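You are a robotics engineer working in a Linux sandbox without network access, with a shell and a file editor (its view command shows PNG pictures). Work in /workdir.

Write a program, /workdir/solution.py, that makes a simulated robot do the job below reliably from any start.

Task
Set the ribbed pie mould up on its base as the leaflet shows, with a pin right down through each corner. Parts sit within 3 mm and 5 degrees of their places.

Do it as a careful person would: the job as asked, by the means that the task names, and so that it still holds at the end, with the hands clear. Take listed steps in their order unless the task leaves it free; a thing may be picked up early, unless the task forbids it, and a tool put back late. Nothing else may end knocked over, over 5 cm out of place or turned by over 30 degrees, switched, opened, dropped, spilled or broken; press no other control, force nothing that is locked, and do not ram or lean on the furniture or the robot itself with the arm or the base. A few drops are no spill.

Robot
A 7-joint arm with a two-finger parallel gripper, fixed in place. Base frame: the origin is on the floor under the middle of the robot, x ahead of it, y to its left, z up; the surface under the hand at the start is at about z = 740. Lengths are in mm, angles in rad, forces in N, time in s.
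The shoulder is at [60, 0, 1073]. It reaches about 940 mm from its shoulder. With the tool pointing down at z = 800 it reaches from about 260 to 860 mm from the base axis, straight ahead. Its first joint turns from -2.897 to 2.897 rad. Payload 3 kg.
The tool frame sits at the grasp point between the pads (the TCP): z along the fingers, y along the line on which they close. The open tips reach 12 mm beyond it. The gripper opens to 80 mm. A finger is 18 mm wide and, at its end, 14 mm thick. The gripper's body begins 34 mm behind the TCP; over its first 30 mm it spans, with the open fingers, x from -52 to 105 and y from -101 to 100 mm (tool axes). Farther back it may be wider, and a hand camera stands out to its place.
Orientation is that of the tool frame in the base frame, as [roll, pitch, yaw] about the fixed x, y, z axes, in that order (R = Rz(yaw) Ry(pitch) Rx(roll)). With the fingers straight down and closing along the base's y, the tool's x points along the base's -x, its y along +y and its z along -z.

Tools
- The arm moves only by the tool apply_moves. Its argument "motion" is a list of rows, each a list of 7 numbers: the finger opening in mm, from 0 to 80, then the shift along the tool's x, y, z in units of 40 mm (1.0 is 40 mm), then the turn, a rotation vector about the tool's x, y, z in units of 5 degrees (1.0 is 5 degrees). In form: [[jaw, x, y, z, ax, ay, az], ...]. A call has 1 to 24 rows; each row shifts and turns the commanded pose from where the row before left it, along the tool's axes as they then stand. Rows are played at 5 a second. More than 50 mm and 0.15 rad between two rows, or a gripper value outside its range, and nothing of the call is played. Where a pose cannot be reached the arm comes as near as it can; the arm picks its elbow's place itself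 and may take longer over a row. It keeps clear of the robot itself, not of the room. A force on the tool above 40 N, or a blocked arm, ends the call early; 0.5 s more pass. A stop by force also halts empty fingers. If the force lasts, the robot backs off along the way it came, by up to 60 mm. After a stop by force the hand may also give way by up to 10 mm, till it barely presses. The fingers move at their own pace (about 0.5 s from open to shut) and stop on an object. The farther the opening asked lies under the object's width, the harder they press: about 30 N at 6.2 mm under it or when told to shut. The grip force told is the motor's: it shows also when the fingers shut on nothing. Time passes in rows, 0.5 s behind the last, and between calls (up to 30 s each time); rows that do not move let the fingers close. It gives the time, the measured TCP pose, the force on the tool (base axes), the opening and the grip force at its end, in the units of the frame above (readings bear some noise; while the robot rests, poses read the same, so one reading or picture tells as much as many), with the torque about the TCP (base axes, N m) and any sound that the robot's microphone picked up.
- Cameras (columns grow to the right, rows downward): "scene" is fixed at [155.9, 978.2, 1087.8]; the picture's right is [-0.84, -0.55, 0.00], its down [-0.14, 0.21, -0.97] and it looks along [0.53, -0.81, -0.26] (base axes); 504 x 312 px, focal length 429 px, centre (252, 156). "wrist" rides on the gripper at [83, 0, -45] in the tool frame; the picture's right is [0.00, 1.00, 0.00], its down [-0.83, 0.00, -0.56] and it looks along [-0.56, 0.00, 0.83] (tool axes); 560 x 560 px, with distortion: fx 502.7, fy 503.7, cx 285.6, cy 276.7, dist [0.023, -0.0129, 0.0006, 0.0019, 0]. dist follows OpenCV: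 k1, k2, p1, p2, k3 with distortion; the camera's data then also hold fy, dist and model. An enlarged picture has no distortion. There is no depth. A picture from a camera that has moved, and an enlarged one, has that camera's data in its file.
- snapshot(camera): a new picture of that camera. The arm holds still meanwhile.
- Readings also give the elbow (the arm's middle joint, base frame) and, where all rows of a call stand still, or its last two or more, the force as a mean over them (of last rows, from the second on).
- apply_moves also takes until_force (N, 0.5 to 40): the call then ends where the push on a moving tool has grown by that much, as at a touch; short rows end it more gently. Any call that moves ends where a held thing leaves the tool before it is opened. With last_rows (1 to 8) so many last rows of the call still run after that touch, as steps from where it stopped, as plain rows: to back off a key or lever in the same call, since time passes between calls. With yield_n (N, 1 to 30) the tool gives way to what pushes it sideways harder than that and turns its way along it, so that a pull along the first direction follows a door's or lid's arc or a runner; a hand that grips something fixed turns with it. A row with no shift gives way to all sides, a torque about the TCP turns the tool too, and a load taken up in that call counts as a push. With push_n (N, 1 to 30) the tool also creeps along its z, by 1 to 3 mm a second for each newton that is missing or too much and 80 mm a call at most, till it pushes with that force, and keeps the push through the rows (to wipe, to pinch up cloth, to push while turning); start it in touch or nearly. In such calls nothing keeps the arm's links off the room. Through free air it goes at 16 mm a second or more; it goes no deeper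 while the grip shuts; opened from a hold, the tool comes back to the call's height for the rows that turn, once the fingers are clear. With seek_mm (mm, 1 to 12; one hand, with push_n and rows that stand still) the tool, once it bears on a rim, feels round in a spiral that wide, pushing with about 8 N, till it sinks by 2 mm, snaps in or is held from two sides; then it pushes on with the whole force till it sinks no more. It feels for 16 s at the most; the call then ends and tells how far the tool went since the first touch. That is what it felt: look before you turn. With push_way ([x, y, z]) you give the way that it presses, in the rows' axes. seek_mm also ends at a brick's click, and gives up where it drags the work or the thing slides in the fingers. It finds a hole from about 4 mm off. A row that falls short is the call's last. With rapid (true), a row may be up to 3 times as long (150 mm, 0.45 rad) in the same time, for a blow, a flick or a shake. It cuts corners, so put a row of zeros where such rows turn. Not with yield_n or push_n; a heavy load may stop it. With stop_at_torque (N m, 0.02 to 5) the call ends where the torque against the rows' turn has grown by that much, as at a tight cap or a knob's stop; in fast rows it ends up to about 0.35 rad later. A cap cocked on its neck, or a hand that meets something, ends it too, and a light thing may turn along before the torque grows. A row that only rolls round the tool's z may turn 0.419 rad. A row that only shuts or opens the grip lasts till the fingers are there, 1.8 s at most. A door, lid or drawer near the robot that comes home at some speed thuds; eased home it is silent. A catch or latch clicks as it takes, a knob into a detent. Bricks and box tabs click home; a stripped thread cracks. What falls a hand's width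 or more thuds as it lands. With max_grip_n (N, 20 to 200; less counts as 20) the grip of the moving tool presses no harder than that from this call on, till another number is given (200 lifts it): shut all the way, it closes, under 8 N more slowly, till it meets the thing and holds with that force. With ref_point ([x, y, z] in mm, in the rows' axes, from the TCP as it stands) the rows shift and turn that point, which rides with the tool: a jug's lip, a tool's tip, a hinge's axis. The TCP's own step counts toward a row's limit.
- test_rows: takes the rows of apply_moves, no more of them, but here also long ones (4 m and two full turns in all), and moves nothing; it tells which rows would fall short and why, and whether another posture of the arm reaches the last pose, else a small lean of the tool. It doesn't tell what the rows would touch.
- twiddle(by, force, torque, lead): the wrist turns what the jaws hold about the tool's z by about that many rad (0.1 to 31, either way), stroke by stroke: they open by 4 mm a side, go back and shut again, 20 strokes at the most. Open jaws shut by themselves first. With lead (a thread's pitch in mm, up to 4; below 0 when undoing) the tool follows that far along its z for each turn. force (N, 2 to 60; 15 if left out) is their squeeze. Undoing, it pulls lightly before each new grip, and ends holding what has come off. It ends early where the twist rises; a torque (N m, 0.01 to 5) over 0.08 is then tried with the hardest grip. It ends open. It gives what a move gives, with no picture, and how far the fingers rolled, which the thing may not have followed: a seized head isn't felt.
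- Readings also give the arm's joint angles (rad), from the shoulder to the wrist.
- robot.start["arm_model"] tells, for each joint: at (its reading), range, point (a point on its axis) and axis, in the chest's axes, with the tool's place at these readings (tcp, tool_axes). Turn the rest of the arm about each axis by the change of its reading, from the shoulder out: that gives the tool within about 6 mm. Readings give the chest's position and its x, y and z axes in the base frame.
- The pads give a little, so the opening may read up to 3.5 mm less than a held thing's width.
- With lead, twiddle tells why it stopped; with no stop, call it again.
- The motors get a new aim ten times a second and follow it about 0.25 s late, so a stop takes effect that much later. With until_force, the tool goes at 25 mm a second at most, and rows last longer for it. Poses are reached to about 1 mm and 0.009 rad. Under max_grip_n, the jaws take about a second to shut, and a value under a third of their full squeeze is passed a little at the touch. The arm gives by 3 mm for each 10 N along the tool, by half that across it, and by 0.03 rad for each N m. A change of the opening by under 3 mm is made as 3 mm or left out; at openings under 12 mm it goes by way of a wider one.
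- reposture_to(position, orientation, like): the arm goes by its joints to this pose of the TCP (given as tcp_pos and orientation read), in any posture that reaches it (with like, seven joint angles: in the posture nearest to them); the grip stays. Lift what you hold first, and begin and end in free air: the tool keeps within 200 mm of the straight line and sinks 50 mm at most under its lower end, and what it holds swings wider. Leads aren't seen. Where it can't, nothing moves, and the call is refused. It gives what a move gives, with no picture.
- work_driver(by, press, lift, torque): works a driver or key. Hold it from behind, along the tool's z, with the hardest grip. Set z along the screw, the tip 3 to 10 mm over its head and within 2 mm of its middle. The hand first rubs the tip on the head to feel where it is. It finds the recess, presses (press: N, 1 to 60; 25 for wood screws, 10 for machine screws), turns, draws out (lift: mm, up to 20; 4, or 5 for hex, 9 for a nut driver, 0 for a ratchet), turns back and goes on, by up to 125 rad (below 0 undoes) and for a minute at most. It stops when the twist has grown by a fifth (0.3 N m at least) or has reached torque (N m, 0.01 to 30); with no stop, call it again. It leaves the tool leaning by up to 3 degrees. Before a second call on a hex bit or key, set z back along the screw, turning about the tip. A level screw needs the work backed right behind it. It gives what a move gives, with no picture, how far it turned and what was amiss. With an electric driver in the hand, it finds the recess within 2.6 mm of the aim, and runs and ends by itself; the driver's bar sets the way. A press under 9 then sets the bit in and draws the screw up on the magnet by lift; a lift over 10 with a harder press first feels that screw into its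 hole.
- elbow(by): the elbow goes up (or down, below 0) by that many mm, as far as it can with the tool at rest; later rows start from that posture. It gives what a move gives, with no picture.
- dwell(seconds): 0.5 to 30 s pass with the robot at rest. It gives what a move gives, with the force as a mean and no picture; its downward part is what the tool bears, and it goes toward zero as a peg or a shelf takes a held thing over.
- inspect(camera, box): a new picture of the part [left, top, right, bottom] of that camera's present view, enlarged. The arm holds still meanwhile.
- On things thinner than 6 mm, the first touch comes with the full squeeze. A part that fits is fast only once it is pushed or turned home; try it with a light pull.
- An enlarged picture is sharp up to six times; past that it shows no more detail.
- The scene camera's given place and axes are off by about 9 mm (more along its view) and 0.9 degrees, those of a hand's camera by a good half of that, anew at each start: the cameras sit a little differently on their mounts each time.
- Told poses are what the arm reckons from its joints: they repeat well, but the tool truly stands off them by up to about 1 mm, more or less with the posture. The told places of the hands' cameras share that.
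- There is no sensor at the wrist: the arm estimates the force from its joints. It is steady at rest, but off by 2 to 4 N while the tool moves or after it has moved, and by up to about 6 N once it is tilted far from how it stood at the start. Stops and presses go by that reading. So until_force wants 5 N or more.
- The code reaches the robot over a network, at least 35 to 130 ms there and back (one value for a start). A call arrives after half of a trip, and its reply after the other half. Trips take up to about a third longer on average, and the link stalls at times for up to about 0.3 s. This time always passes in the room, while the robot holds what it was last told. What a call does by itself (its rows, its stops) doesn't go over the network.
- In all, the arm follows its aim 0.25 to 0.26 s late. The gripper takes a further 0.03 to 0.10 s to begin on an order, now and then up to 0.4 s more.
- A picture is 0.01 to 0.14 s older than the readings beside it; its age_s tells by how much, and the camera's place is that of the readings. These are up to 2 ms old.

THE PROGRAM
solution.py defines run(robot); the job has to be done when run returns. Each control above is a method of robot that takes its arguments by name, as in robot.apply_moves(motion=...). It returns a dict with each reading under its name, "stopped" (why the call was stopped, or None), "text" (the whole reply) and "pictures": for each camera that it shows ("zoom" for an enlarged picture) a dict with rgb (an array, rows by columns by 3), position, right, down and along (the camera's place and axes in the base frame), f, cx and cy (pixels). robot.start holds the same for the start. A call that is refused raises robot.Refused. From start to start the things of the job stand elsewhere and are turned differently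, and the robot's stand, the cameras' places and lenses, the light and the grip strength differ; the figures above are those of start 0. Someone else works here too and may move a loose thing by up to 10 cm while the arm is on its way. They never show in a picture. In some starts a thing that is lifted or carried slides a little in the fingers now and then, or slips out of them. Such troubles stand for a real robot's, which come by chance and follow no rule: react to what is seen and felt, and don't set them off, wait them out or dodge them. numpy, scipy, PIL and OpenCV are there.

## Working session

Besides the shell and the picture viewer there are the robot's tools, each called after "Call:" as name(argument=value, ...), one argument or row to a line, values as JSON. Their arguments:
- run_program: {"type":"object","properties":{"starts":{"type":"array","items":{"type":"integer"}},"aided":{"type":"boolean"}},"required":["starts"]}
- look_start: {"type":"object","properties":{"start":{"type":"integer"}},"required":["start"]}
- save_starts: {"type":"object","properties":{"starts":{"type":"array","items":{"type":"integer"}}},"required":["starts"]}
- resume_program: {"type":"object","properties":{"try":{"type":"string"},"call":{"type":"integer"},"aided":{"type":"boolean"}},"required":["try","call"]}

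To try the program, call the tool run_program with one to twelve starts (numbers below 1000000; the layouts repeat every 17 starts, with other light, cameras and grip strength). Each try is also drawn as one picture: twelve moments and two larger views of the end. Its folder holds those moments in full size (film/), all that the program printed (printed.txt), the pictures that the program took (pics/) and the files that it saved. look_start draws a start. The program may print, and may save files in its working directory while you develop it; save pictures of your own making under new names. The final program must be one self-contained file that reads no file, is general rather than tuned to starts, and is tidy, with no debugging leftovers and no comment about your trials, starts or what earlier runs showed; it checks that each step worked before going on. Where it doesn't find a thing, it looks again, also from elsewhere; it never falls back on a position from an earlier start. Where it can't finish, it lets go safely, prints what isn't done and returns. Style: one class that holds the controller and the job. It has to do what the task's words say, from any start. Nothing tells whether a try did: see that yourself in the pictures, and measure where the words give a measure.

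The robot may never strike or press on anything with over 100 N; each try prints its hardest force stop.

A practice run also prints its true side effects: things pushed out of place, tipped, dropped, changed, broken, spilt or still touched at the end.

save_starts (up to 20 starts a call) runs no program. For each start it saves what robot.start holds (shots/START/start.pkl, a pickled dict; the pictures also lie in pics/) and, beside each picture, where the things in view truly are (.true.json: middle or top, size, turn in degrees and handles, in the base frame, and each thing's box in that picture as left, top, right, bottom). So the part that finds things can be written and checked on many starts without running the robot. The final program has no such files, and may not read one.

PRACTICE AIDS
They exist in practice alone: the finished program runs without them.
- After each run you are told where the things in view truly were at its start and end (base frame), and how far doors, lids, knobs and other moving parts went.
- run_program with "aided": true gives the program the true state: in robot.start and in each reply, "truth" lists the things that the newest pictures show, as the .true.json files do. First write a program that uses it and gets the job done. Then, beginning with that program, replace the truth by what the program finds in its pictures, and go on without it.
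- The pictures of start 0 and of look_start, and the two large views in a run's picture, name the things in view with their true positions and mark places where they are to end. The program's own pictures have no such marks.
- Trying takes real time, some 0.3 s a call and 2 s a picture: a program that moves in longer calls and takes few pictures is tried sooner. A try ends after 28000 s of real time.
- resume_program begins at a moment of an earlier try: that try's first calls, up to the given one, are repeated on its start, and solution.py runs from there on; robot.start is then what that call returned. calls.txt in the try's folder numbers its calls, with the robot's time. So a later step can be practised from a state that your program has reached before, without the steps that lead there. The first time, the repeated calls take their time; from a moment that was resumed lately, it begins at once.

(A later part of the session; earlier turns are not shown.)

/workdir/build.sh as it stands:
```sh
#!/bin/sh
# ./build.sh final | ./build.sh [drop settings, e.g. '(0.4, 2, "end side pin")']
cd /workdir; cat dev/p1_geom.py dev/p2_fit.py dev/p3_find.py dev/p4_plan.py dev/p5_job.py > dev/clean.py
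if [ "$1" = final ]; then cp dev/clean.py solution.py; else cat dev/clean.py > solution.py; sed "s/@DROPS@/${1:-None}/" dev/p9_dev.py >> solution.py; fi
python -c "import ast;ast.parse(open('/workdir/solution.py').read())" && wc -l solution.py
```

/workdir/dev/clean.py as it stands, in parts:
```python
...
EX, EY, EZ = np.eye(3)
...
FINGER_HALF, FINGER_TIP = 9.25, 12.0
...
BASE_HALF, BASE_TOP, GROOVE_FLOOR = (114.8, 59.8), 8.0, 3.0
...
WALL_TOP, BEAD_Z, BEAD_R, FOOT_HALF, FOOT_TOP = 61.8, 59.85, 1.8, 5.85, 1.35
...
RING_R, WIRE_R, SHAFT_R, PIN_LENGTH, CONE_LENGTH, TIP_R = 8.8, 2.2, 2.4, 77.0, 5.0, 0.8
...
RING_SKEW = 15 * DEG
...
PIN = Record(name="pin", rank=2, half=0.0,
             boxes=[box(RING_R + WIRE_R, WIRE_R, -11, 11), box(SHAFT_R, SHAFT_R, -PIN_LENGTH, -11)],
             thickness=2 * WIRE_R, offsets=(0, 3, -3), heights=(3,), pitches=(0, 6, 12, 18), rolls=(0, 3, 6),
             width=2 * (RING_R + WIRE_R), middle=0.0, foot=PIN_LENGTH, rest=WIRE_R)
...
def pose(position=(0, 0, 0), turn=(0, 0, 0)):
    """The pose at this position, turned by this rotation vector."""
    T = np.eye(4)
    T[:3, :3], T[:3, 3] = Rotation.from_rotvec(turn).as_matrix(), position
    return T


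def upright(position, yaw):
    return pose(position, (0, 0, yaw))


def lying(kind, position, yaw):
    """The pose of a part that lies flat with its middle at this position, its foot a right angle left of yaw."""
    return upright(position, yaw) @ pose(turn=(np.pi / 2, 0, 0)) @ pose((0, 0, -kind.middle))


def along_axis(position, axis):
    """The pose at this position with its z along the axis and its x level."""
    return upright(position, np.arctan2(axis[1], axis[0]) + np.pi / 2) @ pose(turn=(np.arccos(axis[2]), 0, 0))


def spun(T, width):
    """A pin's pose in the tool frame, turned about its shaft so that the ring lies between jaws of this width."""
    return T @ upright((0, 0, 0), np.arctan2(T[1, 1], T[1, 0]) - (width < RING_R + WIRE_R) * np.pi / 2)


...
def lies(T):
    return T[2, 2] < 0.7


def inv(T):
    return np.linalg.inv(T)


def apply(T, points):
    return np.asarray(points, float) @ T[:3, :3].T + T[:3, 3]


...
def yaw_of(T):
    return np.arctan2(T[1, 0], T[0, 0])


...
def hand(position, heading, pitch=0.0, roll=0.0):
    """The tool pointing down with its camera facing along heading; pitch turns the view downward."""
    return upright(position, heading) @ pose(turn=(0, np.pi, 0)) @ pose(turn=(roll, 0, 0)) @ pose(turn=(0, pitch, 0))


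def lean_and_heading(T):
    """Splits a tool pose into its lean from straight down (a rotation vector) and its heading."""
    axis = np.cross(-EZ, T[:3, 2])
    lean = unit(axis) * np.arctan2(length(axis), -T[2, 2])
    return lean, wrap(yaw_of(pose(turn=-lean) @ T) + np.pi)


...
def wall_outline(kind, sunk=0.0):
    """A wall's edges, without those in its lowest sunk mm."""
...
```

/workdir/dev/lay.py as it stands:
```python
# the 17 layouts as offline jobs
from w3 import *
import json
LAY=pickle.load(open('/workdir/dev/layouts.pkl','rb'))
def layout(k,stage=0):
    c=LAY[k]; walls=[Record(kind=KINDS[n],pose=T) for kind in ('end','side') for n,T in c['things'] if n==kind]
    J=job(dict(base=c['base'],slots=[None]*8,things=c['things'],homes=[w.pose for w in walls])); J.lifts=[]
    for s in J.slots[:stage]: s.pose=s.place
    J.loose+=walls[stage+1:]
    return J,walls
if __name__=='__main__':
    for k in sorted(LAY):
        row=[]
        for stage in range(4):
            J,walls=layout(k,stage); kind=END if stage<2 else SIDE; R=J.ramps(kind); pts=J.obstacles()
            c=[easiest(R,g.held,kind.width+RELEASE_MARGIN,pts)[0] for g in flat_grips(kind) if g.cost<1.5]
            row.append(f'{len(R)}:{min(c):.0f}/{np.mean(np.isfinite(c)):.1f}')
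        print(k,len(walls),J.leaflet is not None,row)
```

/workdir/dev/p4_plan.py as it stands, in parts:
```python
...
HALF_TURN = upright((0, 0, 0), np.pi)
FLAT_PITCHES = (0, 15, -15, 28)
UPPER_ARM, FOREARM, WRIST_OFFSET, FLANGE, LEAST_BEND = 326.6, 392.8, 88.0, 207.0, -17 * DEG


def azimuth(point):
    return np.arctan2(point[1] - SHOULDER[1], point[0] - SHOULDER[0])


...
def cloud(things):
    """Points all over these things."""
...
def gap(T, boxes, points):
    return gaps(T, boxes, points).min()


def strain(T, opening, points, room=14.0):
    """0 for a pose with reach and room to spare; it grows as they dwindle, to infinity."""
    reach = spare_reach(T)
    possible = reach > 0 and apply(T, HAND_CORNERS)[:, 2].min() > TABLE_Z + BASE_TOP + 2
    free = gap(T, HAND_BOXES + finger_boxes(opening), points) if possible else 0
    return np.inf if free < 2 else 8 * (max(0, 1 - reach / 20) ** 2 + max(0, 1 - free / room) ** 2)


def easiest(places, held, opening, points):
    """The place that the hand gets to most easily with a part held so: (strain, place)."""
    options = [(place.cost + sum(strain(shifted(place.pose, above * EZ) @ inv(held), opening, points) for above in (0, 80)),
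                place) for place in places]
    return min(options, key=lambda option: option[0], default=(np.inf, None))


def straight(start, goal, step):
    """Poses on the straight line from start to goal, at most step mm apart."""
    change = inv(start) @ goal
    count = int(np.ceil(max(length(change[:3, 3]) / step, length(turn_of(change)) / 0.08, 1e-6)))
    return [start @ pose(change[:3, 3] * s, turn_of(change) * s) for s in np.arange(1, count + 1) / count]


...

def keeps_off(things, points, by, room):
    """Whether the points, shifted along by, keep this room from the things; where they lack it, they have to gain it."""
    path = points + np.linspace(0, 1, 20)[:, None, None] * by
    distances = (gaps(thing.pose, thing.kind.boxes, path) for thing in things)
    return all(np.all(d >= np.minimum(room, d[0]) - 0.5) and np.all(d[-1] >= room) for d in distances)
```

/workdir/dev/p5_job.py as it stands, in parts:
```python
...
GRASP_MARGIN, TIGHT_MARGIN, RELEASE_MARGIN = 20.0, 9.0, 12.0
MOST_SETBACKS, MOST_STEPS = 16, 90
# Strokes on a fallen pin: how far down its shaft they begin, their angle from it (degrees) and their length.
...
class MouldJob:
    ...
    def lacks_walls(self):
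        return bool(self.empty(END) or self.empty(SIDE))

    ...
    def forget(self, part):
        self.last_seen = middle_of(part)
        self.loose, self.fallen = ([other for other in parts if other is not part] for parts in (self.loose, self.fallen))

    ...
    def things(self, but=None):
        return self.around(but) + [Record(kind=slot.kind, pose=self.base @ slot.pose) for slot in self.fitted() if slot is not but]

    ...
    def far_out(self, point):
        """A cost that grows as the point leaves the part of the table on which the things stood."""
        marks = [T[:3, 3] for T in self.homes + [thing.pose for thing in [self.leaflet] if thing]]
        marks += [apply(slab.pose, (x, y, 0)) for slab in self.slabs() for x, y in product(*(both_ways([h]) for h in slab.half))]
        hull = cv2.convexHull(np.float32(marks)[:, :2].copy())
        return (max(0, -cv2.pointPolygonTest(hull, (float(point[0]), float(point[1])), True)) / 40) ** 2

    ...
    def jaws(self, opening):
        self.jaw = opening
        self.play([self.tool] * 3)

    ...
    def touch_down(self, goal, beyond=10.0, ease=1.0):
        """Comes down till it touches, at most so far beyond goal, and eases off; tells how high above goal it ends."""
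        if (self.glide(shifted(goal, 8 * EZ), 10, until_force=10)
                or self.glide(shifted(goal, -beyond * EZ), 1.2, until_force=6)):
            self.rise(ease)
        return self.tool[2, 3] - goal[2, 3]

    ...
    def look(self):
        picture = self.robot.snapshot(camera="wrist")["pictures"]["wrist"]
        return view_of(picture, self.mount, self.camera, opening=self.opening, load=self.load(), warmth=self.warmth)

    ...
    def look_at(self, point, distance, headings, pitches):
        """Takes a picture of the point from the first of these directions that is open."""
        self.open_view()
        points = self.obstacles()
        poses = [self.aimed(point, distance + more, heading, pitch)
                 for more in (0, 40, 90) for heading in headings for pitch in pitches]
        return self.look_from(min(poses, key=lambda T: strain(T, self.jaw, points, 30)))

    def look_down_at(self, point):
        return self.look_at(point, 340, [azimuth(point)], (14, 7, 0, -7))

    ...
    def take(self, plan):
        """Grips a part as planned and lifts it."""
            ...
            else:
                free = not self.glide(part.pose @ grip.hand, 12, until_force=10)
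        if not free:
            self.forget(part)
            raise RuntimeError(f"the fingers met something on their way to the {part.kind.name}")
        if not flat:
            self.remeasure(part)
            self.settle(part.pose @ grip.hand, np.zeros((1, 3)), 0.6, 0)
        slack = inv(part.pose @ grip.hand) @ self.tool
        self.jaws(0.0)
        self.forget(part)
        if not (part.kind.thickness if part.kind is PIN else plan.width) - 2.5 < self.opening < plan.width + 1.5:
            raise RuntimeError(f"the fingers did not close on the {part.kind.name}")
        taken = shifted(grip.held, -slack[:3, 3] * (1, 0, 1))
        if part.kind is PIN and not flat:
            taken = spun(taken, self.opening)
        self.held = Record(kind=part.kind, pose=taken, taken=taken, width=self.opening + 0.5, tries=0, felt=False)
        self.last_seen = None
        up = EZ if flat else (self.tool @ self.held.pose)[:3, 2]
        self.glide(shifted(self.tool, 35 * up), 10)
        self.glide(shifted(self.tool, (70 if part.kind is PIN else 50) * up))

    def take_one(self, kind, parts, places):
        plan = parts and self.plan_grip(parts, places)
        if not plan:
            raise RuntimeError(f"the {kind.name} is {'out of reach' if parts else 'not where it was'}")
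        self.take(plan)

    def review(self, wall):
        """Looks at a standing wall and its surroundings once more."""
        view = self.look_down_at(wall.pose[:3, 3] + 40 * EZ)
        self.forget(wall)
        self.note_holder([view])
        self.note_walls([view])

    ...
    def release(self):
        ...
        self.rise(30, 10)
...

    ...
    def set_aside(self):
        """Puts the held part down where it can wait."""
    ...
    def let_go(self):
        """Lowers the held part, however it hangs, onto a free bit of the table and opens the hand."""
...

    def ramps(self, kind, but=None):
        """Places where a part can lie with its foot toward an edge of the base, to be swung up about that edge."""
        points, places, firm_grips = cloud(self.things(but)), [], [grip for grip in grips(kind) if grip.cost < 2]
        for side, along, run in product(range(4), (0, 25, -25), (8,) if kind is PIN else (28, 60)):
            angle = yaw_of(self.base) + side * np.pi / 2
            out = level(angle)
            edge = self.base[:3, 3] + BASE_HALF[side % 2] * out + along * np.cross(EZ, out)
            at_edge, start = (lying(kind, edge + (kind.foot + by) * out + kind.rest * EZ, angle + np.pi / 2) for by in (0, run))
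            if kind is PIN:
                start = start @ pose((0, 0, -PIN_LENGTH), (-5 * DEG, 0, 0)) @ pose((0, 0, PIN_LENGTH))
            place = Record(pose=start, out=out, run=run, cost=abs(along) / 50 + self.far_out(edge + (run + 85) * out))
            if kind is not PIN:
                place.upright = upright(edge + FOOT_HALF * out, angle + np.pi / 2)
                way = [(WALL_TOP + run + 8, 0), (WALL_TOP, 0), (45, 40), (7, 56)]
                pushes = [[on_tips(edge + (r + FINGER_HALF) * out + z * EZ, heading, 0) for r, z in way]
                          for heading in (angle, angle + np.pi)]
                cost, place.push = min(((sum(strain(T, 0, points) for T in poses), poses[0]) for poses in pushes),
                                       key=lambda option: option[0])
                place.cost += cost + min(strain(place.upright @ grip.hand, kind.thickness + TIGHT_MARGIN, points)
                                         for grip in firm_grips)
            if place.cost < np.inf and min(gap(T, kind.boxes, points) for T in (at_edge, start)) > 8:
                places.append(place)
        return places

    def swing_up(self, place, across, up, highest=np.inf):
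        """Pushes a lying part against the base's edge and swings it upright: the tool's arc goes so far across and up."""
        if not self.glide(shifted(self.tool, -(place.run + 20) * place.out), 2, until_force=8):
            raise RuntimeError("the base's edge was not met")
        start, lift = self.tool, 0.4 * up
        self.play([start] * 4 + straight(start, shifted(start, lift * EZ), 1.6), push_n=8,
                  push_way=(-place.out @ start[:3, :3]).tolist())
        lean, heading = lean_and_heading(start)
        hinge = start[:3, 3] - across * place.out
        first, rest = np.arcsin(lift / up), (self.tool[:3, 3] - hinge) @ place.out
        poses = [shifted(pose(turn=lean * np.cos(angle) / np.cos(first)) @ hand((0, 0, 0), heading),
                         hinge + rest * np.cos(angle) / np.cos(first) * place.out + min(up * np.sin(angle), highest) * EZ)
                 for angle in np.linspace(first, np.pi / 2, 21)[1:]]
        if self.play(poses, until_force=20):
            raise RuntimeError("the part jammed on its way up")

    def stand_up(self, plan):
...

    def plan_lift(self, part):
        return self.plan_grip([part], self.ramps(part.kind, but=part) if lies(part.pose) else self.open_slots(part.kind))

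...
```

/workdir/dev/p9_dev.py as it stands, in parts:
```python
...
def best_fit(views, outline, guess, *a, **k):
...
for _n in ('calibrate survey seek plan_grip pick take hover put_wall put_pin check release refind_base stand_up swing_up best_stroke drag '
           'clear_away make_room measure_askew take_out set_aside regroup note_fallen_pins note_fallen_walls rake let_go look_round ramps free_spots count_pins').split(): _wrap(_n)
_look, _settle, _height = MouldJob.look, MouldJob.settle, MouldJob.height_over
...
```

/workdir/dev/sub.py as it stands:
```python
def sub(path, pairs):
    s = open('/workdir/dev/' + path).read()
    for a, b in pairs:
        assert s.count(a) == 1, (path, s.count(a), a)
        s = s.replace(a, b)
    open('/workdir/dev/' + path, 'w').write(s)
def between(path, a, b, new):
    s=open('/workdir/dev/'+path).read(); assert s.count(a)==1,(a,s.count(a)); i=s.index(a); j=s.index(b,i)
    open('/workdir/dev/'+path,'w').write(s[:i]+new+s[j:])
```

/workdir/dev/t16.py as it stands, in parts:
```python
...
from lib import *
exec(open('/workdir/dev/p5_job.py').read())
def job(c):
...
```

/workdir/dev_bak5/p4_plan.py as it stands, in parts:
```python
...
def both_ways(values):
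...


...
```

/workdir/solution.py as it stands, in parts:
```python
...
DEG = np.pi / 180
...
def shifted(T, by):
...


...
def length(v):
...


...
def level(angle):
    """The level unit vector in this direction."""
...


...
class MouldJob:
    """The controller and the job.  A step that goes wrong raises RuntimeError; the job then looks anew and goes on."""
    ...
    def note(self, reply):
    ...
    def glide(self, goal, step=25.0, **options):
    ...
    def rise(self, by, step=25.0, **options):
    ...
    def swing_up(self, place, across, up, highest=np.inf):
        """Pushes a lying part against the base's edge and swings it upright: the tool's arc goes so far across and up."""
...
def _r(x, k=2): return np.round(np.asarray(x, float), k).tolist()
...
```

View /workdir/pics/a.png

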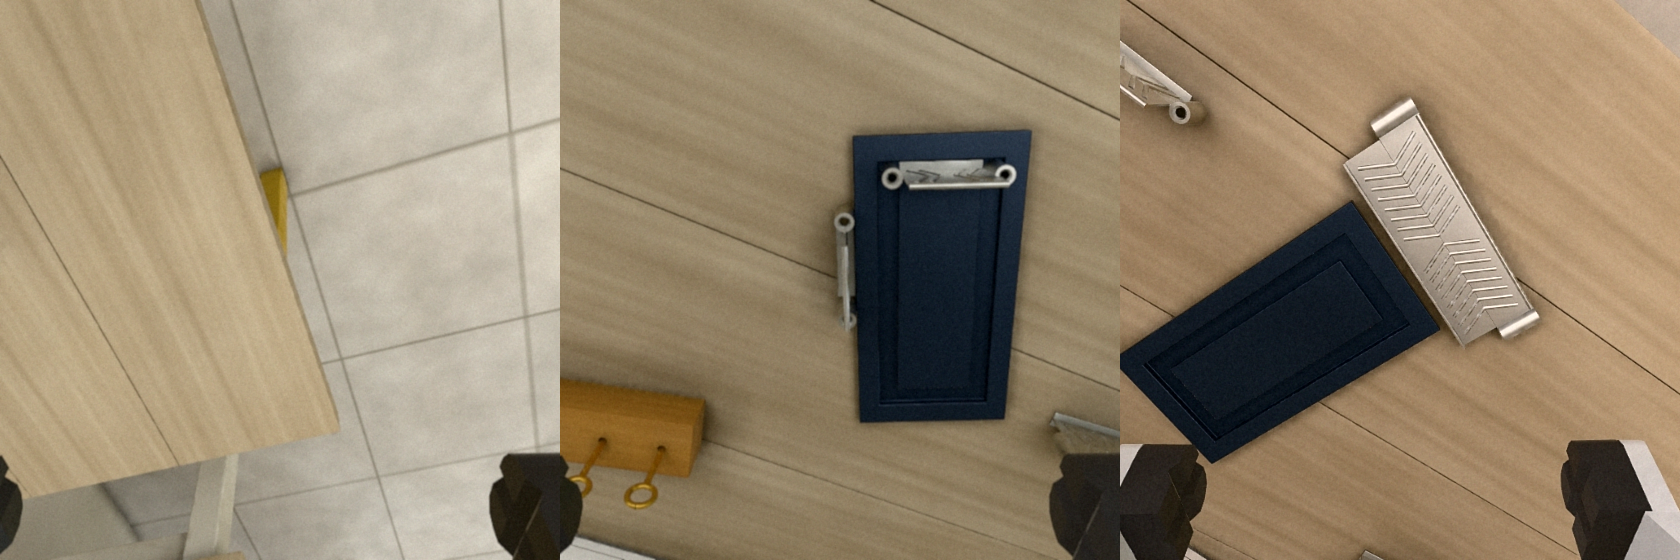

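```bash
cd /workdir && sed -n 150,160p runs/035_start8/calls.txt | cut -c1-110; cat > dev/x6.py <<'E'

def run(robot):
    J = MouldJob.__new__(MouldJob); J.robot = robot; J.note(robot.start); J.jaw = 0.0; J.held = None
    place = Record(out=level(69 * DEG), run=60)
    ims = []
    def truth(tag):
        r = robot.snapshot(camera='wrist'); ims.append(r['pictures']['wrist']['rgb'][200:, 100:460])
        s = robot.snapshot(camera='scene'); T = r['truth'] + s['truth']
        b = [np.array(x['centre']) for x in T if x['name'] == 'mould base'][0]
        w = [x for x in T if x['name'] == 'mould side' and length(x['centre'] - b) < 200][0]
        print(tag, 'finger', _r([(J.tool[:3, 3] - b) @ place.out - 59.8 - 9.25, J.tool[2, 3] - 752], 1), 'wall', _r([(w['centre'] - b) @ place.out - 59.8, w['centre'][2] - 740], 1), 90 - w['tilt'], w['foot_top_z'], 'base', b[:2], r['ft_force'])
    play = J.play
    def split(poses, **k):
        if len(poses) != 20: r = play(poses, **k); truth('whole'); return r
        for i in range(0, 20, 3): play(poses[i:i + 3], **k); truth(i)
    J.play = split
    J.swing_up(place, 52, 57, 46)
    J.glide(shifted(J.tool, 8 * place.out), 4)
    J.rise(60)
    cv2.imwrite('m.png', np.vstack([np.hstack(ims[i:i + 5]) for i in (0, 5)])[..., ::-1])
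E
./build.sh && cat dev/x6.py >> solution.py
```

```text
150 290.9 s apply_moves
151 293.4 s apply_moves
152 294.1 s apply_moves
153 299.7 s apply_moves
154 303.2 s apply_moves
155 307.6 s apply_moves
156 312.1 s apply_moves
157 313.1 s apply_moves
158 314.3 s apply_moves
159 317.5 s apply_moves
160 317.6 s snapshot
2129 solution.py
```

Call:
resume_program(
  try="035_start8",
  call=152,
  aided=true,
)

```text
start 8: the program crashed; ended at 303 s after 4 calls; force stops 0; side effects: pm side1 is still touched; picture: runs/036_start8/film.png
truly, at the start (base frame, mm): mould base middle [698.0, 116.0, 744.0], turned -21.0 degrees; mould end middle [428.0, 34.0, 771.0], turned -103.0 degrees; mould side middle [561.0, 373.0, 771.0], turned -86.0 degrees; mould end middle [515.0, -53.0, 771.0], turned -98.0 degrees; mould side middle [640.0, 419.0, 771.0], turned -82.0 degrees; brass ring pin middle [712.0, -43.0, 790.0], turned -86.0 degrees; brass ring pin middle [716.0, -88.0, 790.0], turned -86.0 degrees; brass ring pin middle [718.0, -133.0, 790.0], turned -86.0 degrees; brass ring pin middle [722.0, -177.0, 790.0], turned -86.0 degrees; pin holder middle [716.0, -111.0, 758.0], turned -86.0 degrees
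truly, at the end (base frame, mm): mould base middle [697.0, 114.0, 744.0], turned -21.0 degrees; mould end middle [428.0, 34.0, 771.0], turned -104.0 degrees; mould side middle [561.0, 373.0, 771.0], turned -86.0 degrees; mould end middle [515.0, -53.0, 771.0], turned -98.0 degrees; mould side middle [707.0, 208.0, 746.0], turned -21.0 degrees; brass ring pin middle [712.0, -43.0, 790.0], turned -86.0 degrees; brass ring pin middle [716.0, -88.0, 790.0], turned -86.0 degrees; brass ring pin middle [718.0, -133.0, 790.0], turned -86.0 degrees; brass ring pin middle [722.0, -177.0, 790.0], turned -86.0 degrees; leaflet middle [959.0, 136.0, 873.0], turned -88.0 degrees; pin holder middle [716.0, -111.0, 758.0], turned -86.0 degrees
Traceback (most recent call last):
  File "solution.py", line 2146, in run
    J.swing_up(place, 52, 57, 46)
    ~~~~~~~~~~^^^^^^^^^^^^^^^^^^^
  File "solution.py", line 2082, in wrapped
    try: r = orig(self, *a, **k)
             ~~~~^^^^^^^^^^^^^^^
  File "solution.py", line 1768, in swing_up
    if not self.glide(shifted(self.tool, -(place.run + 20) * place.out), 2, until_force=8):
           ~~~~~~~~~~^^^^^^^^^^^^^^^^^^^^^^^^^^^^^^^^^^^^^^^^^^^^^^^^^^^^^^^^^^^^^^^^^^^^^
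  File "solution.py", line 1087, in glide
    return self.play(straight(self.tool, goal, step), **options)
           ~~~~~~~~~^^^^^^^^^^^^^^^^^^^^^^^^^^^^^^^^^^^^^^^^^^^^
  File "solution.py", line 2143, in split
    if len(poses) != 20: r = play(poses, **k); truth('whole'); return r
                                               ~~~~~^^^^^^^^^
  File "solution.py", line 2140, in truth
    print(tag, 'finger', _r([(J.tool[:3, 3] - b) @ place.out - 59.8 - 9.25, J.tool[2, 3] - 752], 1), 'wall', _r([(w['centre'] - b) @ place.out - 59.8, w['centre'][2] - 740], 1), 90 - w['tilt'], w['foot_top_z'], 'base', b[:2], r['ft_force'])
                                                                                                                                                                                                                                  ~^^^^^^^^^^^^
KeyError: 'ft_force'
```

```bash
cd /workdir && sed -i "s/, r\['ft_force'\])/)/" dev/x6.py && ./build.sh && cat dev/x6.py >> solution.py
```

```text
2129 solution.py
```

Call:
resume_program(
  try="035_start8",
  call=152,
  aided=true,
)

```text
start 8: the program ran to its end; ended at 320 s after 34 calls; force stops 0; side effects: none; picture: runs/037_start8/film.png
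truly, at the start (base frame, mm): mould base middle [698.0, 116.0, 744.0], turned -21.0 degrees; mould end middle [428.0, 34.0, 771.0], turned -103.0 degrees; mould side middle [561.0, 373.0, 771.0], turned -86.0 degrees; mould end middle [515.0, -53.0, 771.0], turned -98.0 degrees; mould side middle [640.0, 419.0, 771.0], turned -82.0 degrees; brass ring pin middle [712.0, -43.0, 790.0], turned -86.0 degrees; brass ring pin middle [716.0, -88.0, 790.0], turned -86.0 degrees; brass ring pin middle [718.0, -133.0, 790.0], turned -86.0 degrees; brass ring pin middle [722.0, -177.0, 790.0], turned -86.0 degrees; pin holder middle [716.0, -111.0, 758.0], turned -86.0 degrees
truly, at the end (base frame, mm): mould base middle [697.0, 114.0, 744.0], turned -21.0 degrees; mould end middle [428.0, 34.0, 771.0], turned -104.0 degrees; mould side middle [561.0, 373.0, 771.0], turned -86.0 degrees; mould end middle [515.0, -53.0, 771.0], turned -98.0 degrees; mould side middle [711.0, 220.0, 746.0], turned -19.0 degrees; brass ring pin middle [712.0, -43.0, 790.0], turned -86.0 degrees; brass ring pin middle [716.0, -88.0, 790.0], turned -86.0 degrees; brass ring pin middle [718.0, -133.0, 790.0], turned -86.0 degrees; brass ring pin middle [722.0, -177.0, 790.0], turned -86.0 degrees; leaflet middle [959.0, 136.0, 873.0], turned -88.0 degrees; pin holder middle [716.0, -111.0, 758.0], turned -86.0 degrees
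whole finger [61.7, 2.4] wall [31.5, 6.0] 0 [740.0, 753.0] base [697. 114.]
whole finger [58.1, 26.0] wall [29.3, 18.0] 22 [741.0, 775.0] base [697. 114.]
0 finger [52.6, 33.7] wall [27.1, 24.0] 34 [741.0, 787.0] base [697. 114.]
3 finger [46.5, 41.5] wall [23.9, 28.0] 44 [742.0, 794.0] base [697. 114.]
6 finger [40.1, 47.4] wall [21.7, 31.0] 54 [741.0, 800.0] base [697. 114.]
9 finger [33.4, 48.5] wall [18.5, 33.0] 62 [743.0, 804.0] base [697. 114.]
12 finger [24.8, 48.7] wall [14.1, 36.0] 71 [744.0, 808.0] base [697. 114.]
15 finger [17.9, 51.2] wall [10.9, 37.0] 78 [746.0, 809.0] base [697. 114.]
18 finger [10.0, 52.7] wall [6.8, 39.0] 85 [747.0, 810.0] base [697. 114.]
whole finger [18.1, 51.0] wall [10.9, 37.0] 78 [746.0, 809.0] base [697. 114.]
whole finger [15.6, 104.7] wall [44.2, 6.0] 0 [740.0, 753.0] base [697. 114.]
```

View /workdir/runs/037_start8/m.png

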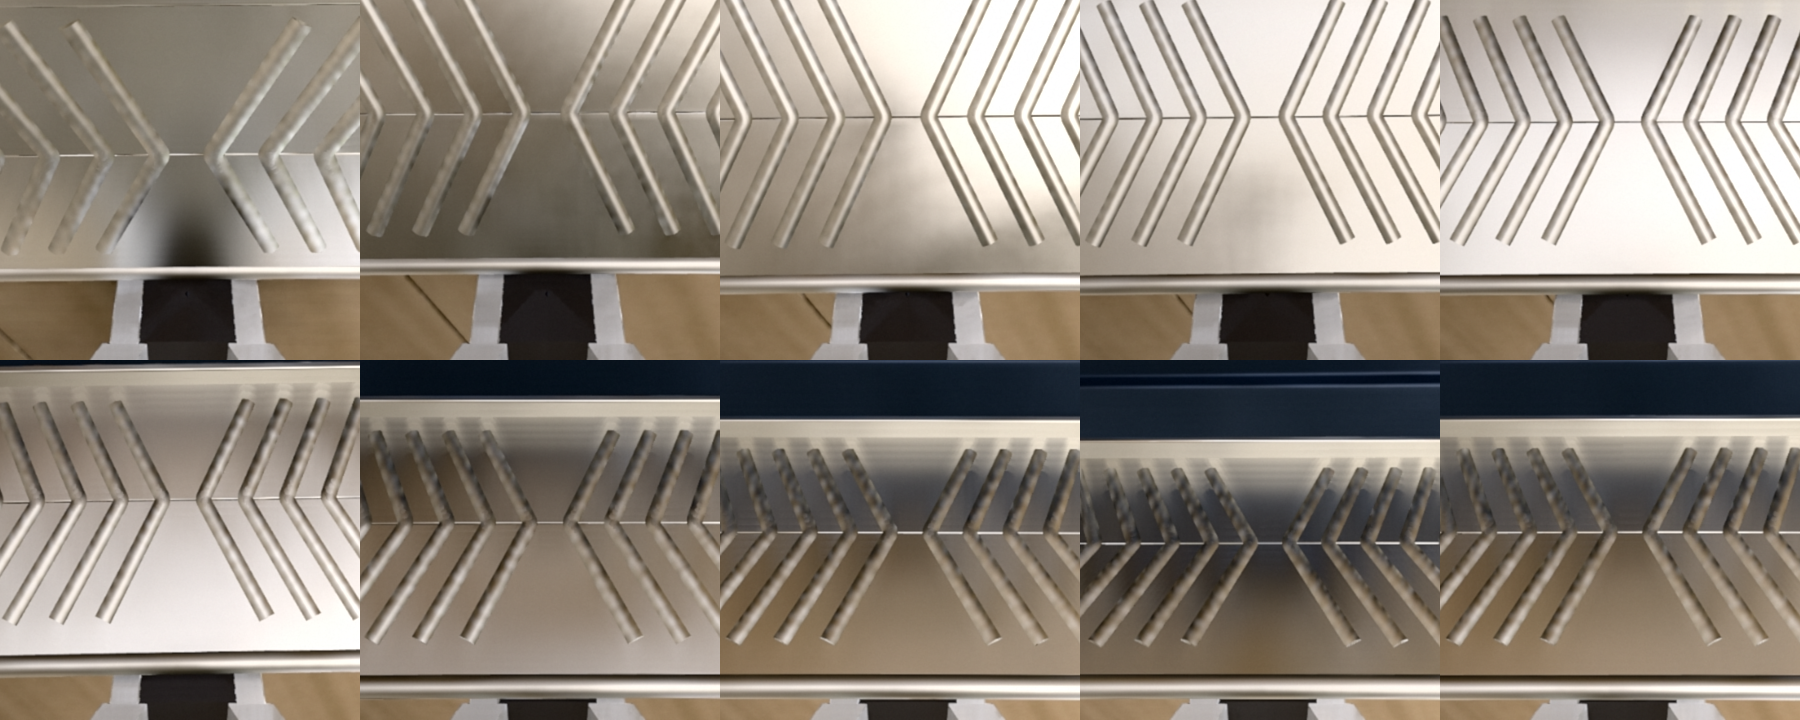

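```bash
cd /workdir && cat > /tmp/e4.py <<'E'
exec(open('/workdir/dev/sub.py').read())
sub('p5_job.py', [
("MOST_SETBACKS, MOST_STEPS", "# A lying wall is scooped up with one pad, the jaws this far open and the hand leaning back by this angle.\nSCOOP_OPENING, SCOOP_LEAN = 30.0, 18 * DEG\nMOST_SETBACKS, MOST_STEPS"),
("""        view = self.look_down_at(wall.pose[:3, 3] + 40 * EZ)
        self.forget(wall)
""", """        middle = wall.pose[:3, 3] + 40 * EZ
        headings = azimuth(middle) + np.array([0, 45, -45]) * DEG
        view = self.look_at(middle, 340, headings[np.abs(np.sin(headings - yaw_of(wall.pose))) > 0.6], (14, 7, 0, -7))
        self.forget(wall)
"""),
])
between('p5_job.py', '        slack = inv(part.pose @ grip.hand) @ self.tool', '    def take_one(', '''        slack = inv(part.pose @ grip.hand) @ self.tool
        self.forget(part)
        self.lift(part.kind, shifted(grip.held, -slack[:3, 3] * (1, 0, 1)), plan.width)

    def lift(self, kind, taken, width):
        """Shuts the jaws on a part that sits so between them and is at most this wide there, and lifts it."""
        self.jaws(0.0)
        if not (kind.thickness if kind is PIN else width) - 2.5 < self.opening < width + 1.5:
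            raise RuntimeError(f"the fingers did not close on the {kind.name}")
        flat = lies(self.tool @ taken)
        if kind is PIN and not flat:
            taken = spun(taken, self.opening)
        self.held = Record(kind=kind, pose=taken, taken=taken, width=self.opening + 0.5, tries=0, felt=False)
        self.last_seen = None
        up = EZ if flat else (self.tool @ taken)[:3, 2]
        self.glide(shifted(self.tool, 35 * up), 10)
        self.glide(shifted(self.tool, (70 if kind is PIN else 50) * up))

''')
between('p5_job.py', '    def ramps(self, kind, but=None):', '    def plan_lift(', '''    def ramps(self, kind, but=None):
        """Places where a part can lie with its foot toward an edge of the base, to be swung up about that edge."""
        points, places = cloud(self.things(but)), []
        for side, along, run in product(range(4), (0, 25, -25), (8,) if kind is PIN else (28, 60)):
            angle = yaw_of(self.base) + side * np.pi / 2
            out = level(angle)
            edge = self.base[:3, 3] + BASE_HALF[side % 2] * out + along * np.cross(EZ, out)
            at_edge, start = (lying(kind, edge + (kind.foot + by) * out + kind.rest * EZ, angle + np.pi / 2) for by in (0, run))
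            place = Record(pose=start, out=out, run=run, cost=abs(along) / 50 + self.far_out(edge + (run + 85) * out))
            if kind is PIN:
                place.pose = start @ pose((0, 0, -PIN_LENGTH), (-5 * DEG, 0, 0)) @ pose((0, 0, PIN_LENGTH))
            else:
                place.scoop = min(scoops(kind, edge, out, run, points), key=lambda scoop: scoop.cost)
                place.cost += place.scoop.cost
            if place.cost < np.inf and min(gap(T, kind.boxes, points) for T in (at_edge, place.pose)) > 8:
                places.append(place)
        return places

    def swing_up(self, place, across, up, degrees):
        """Pushes a lying part against the base's edge and swings it up, so far along an arc with these half axes.

        A hand that holds the part straightens up on the way.  Gives the pose in which the edge was met.
        """
        if not self.glide(shifted(self.tool, -(place.run + 20) * place.out), 2, until_force=8):
            raise RuntimeError("the base's edge was not met")
        start, lift = self.tool, 0.4 * up
        self.play([start] * 4 + straight(start, shifted(start, lift * EZ), 1.6), push_n=8,
                  push_way=(-place.out @ start[:3, :3]).tolist())
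        lean, heading = lean_and_heading(start)
        hinge = start[:3, 3] - across * place.out
        rest = (self.tool[:3, 3] - hinge) @ place.out
        angles = np.linspace(np.arcsin(lift / up), degrees * DEG, round(degrees / 4.3))
        poses = [pose(hinge + rest * share * place.out + up * np.sin(angle) * EZ, lean * (share if self.held else 1))
                 @ hand((0, 0, 0), heading) for angle, share in zip(angles, np.cos(angles) / np.cos(angles[0]))]
        if self.play(poses[1:], until_force=20):
            raise RuntimeError("the part jammed on its way up")
        return start

    def raise_pin(self, place):
        """Lets the held pin, which lies at the base's edge, turn upright between the pads."""
        ring, reach = self.held.pose[:3, 3], PIN_LENGTH * np.cos(RING_SKEW)
        turned = inv(hand((0, 0, 0), lean_and_heading(self.tool)[1])) @ upright((0, 0, 0), yaw_of(place.pose))
        self.swing_up(place, reach - SHAFT_R, reach, 90)
        self.held.pose = shifted(turned, ring)
        self.glide(shifted(self.tool, 30 * place.out + 8 * EZ), 10)
        view = self.look()
        leans = [pose(turn=(tilt * DEG, skew, 0)) for tilt in both_ways((0, 8, 16)) for skew in both_ways((0, RING_SKEW))]
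        found = best_fit([view], pin_outline, view.tool @ self.held.pose, leans,
                         (1.5, 2, 1.5, 0.1, 0.06, 0.02), (4, 2, 1.2, 0.6), orange, enough=0.7)
        if found.support < 0.45:
            self.let_go()
            raise RuntimeError("the pin did not stand up")
        self.held.pose = self.held.taken = spun(inv(view.tool) @ found.pose, self.held.width)
        self.rise(95)

    def raise_wall(self, place):
        """Lets go of the held wall, which lies at the base's edge, scoops it up by its bead and grips it upright."""
        kind, scoop = self.held.kind, place.scoop
        self.release()
        self.jaw = SCOOP_OPENING
        self.reach(shifted(scoop.hand, 60 * EZ))
        if self.touch_down(scoop.hand, ease=0.7) > 4:
            raise RuntimeError(f"the fingers did not get behind the {kind.name}")
        start = self.swing_up(place, 52, 57, 50)
        self.glide(shifted(start, 34 * EZ - 29 * place.out), 2.5, until_force=15)
        self.lift(kind, scoop.held, kind.thickness)
        self.glide(shifted(hand((0, 0, 0), lean_and_heading(self.tool)[1]), self.tool[:3, 3] + 15 * EZ))
        view = self.look()
        shifts = [pose((x, 0, z)) for x in both_ways((0, 3, 6)) for z in range(-12, 7, 3)]
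        found = best_fit([view], wall_outline(kind), view.tool @ scoop.held, shifts, (2, 0.7, 2, 0.02, 0.04, 0.01),
                         (2.5, 1.2, 0.6, 0.3))
        if found.support < 0.4:
            return self.set_aside()
        self.held.pose = inv(view.tool) @ found.pose

    def stand_up(self, plan):
        """Takes a fallen part to the base's edge and raises it there, so that it ends upright in the hand."""
        kind = plan.part.kind
        self.take(plan)
        if not lies(plan.part.pose):
            return
        if kind is PIN and self.lacks_walls():
            return self.let_go()
        place = self.easiest(self.ramps(kind))
        self.reach(shifted(place.pose @ inv(self.held.pose), 85 * EZ))
        self.touch_down(place.pose @ inv(self.held.pose))
        self.last_seen = place.pose[:3, 3]
        if kind is PIN:
            self.raise_pin(place)
        else:
            self.raise_wall(place)

''')
sub('p5_job.py', [("# A lying wall is scooped up with one pad, the jaws this far open and the hand leaning back by this angle.\nSCOOP_OPENING, SCOOP_LEAN = 30.0, 18 * DEG\n", "")])
sub('p4_plan.py', [
("FLAT_PITCHES = (0, 15, -15, 28)\n", "FLAT_PITCHES = (0, 15, -15, 28)\n# A lying wall is scooped up with one pad, the jaws this far open and the hand leaning back by this angle.\nSCOOP_OPENING, SCOOP_LEAN = 30.0, 18 * DEG\n"),
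("def keeps_off(", '''def scoops(kind, edge, out, run, points):
    """Yields the ways to get a pad behind the bead of a wall that lies so far out from this point of the base's edge."""
    leaning = along_axis(edge, np.sin(SCOOP_LEAN) * out + np.cos(SCOOP_LEAN) * EZ)
    grip = hand((-kind.offsets[0], 0, kind.heights[0]), 0)
    for turn in (np.eye(4), HALF_TURN):
        T = leaning @ turn @ grip
        lip = apply(T, (0, np.sign(T[:3, 1] @ out) * SCOOP_OPENING / 2, FINGER_TIP)) - edge
        poses = [shifted(T, (far - lip @ out) * out + (high - lip[2]) * EZ)
                 for far, high in ((WALL_TOP + run + 8, 3), (WALL_TOP, 3), (42, 46), (30, 37))]
        yield Record(hand=poses[0], held=inv(grip), cost=sum(strain(T, SCOOP_OPENING, points) for T in poses))


def keeps_off('''),
])
sub('p9_dev.py', [("'clear_away make_room", "'raise_wall raise_pin clear_away make_room")])
E
python /tmp/e4.py && cd dev && python lay.py | tr '\n' ' '
```

```text
0 4 True ['10:0/1.0', '12:0/1.0', '15:0/1.0', '18:0/1.0'] 1 4 True ['8:2/1.0', '10:0/1.0', '14:0/1.0', '16:0/1.0'] 2 4 True ['6:7/0.5', '8:1/1.0', '6:10/0.5', '11:3/1.0'] 3 4 True ['7:3/1.0', '13:0/1.0', '14:0/1.0', '18:0/1.0'] 4 4 True ['6:10/0.5', '8:2/1.0', '14:0/1.0', '14:0/1.0'] 5 4 True ['14:3/1.0', '14:4/1.0', '15:3/1.0', '15:4/1.0'] 6 4 True ['12:4/1.0', '12:4/1.0', '14:4/1.0', '20:1/1.0'] 7 4 True ['6:4/1.0', '12:0/1.0', '12:0/1.0', '12:1/1.0'] 8 4 True ['6:1/0.5', '8:0/1.0', '6:1/0.5', '9:1/0.9'] 9 4 True ['12:7/1.0', '12:7/1.0', '14:1/1.0', '18:3/1.0'] 10 4 True ['6:4/1.0', '6:5/1.0', '7:5/1.0', '12:0/1.0'] 11 4 True ['5:2/1.0', '11:0/1.0', '13:0/1.0', '13:1/1.0'] 12 4 True ['8:1/1.0', '12:0/1.0', '15:0/1.0', '18:0/1.0'] 13 4 True ['9:2/1.0', '12:0/1.0', '10:0/1.0', '10:0/1.0'] 14 4 True ['8:3/1.0', '14:0/1.0',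 '18:0/1.0', '20:1/1.0'] 
```

```bash
cd /workdir && ls && wc -l dev/p*.py && cat build.sh && cat dev/x8.py
```

```text
build.sh
dev
dev_bak1
dev_bak2
dev_bak3
dev_bak4
dev_bak5
pics
runs
shots
solution.py
start0
   250 dev/p1_geom.py
   274 dev/p2_fit.py
   318 dev/p3_find.py
   145 dev/p4_plan.py
  1053 dev/p5_job.py
   122 dev/p9_dev.py
  2162 total
#!/bin/sh
# ./build.sh final | ./build.sh [drop settings, e.g. '(0.4, 2, "end side pin")']
cd /workdir; cat dev/p1_geom.py dev/p2_fit.py dev/p3_find.py dev/p4_plan.py dev/p5_job.py > dev/clean.py
if [ "$1" = final ]; then cp dev/clean.py solution.py; else cat dev/clean.py > solution.py; sed "s/@DROPS@/${1:-None}/" dev/p9_dev.py >> solution.py; fi
python -c "import ast;ast.parse(open('/workdir/solution.py').read())" && wc -l solution.py

_survey = MouldJob.survey
def survey(J):
    first = not J.homes
    _survey(J)
    if first:
        rng = np.random.default_rng(int(J.base[0, 3] * 10))
        for kind in (END, SIDE):
            wall = J.at_hand(kind)[rng.integers(2)]
            ways = [(s * wall.pose[:3, 1]) for s in rng.permutation([1, -1])]
            pts = J.obstacles(wall)
            opts = [(strain(T, 0, pts) + strain(shifted(T, 50 * w), 0, pts), T, w) for w in ways for h in (0, np.pi)
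                    for T in [on_tips(wall.pose[:3, 3] + 50 * EZ - 22 * w, np.arctan2(w[1], w[0]) + h, 0)]]
            c, T, w = min(opts, key=lambda o: o[0])
            if c < np.inf:
                J.jaws(0.0); J.reach(shifted(T, 60 * EZ)); J.glide(T); J.glide(shifted(T, 38 * w), 8); J.rise(100); J.forget(wall); _say('** TOPPLED', kind.name)
        J.last_seen = None; _survey(J)
MouldJob.survey = survey
```

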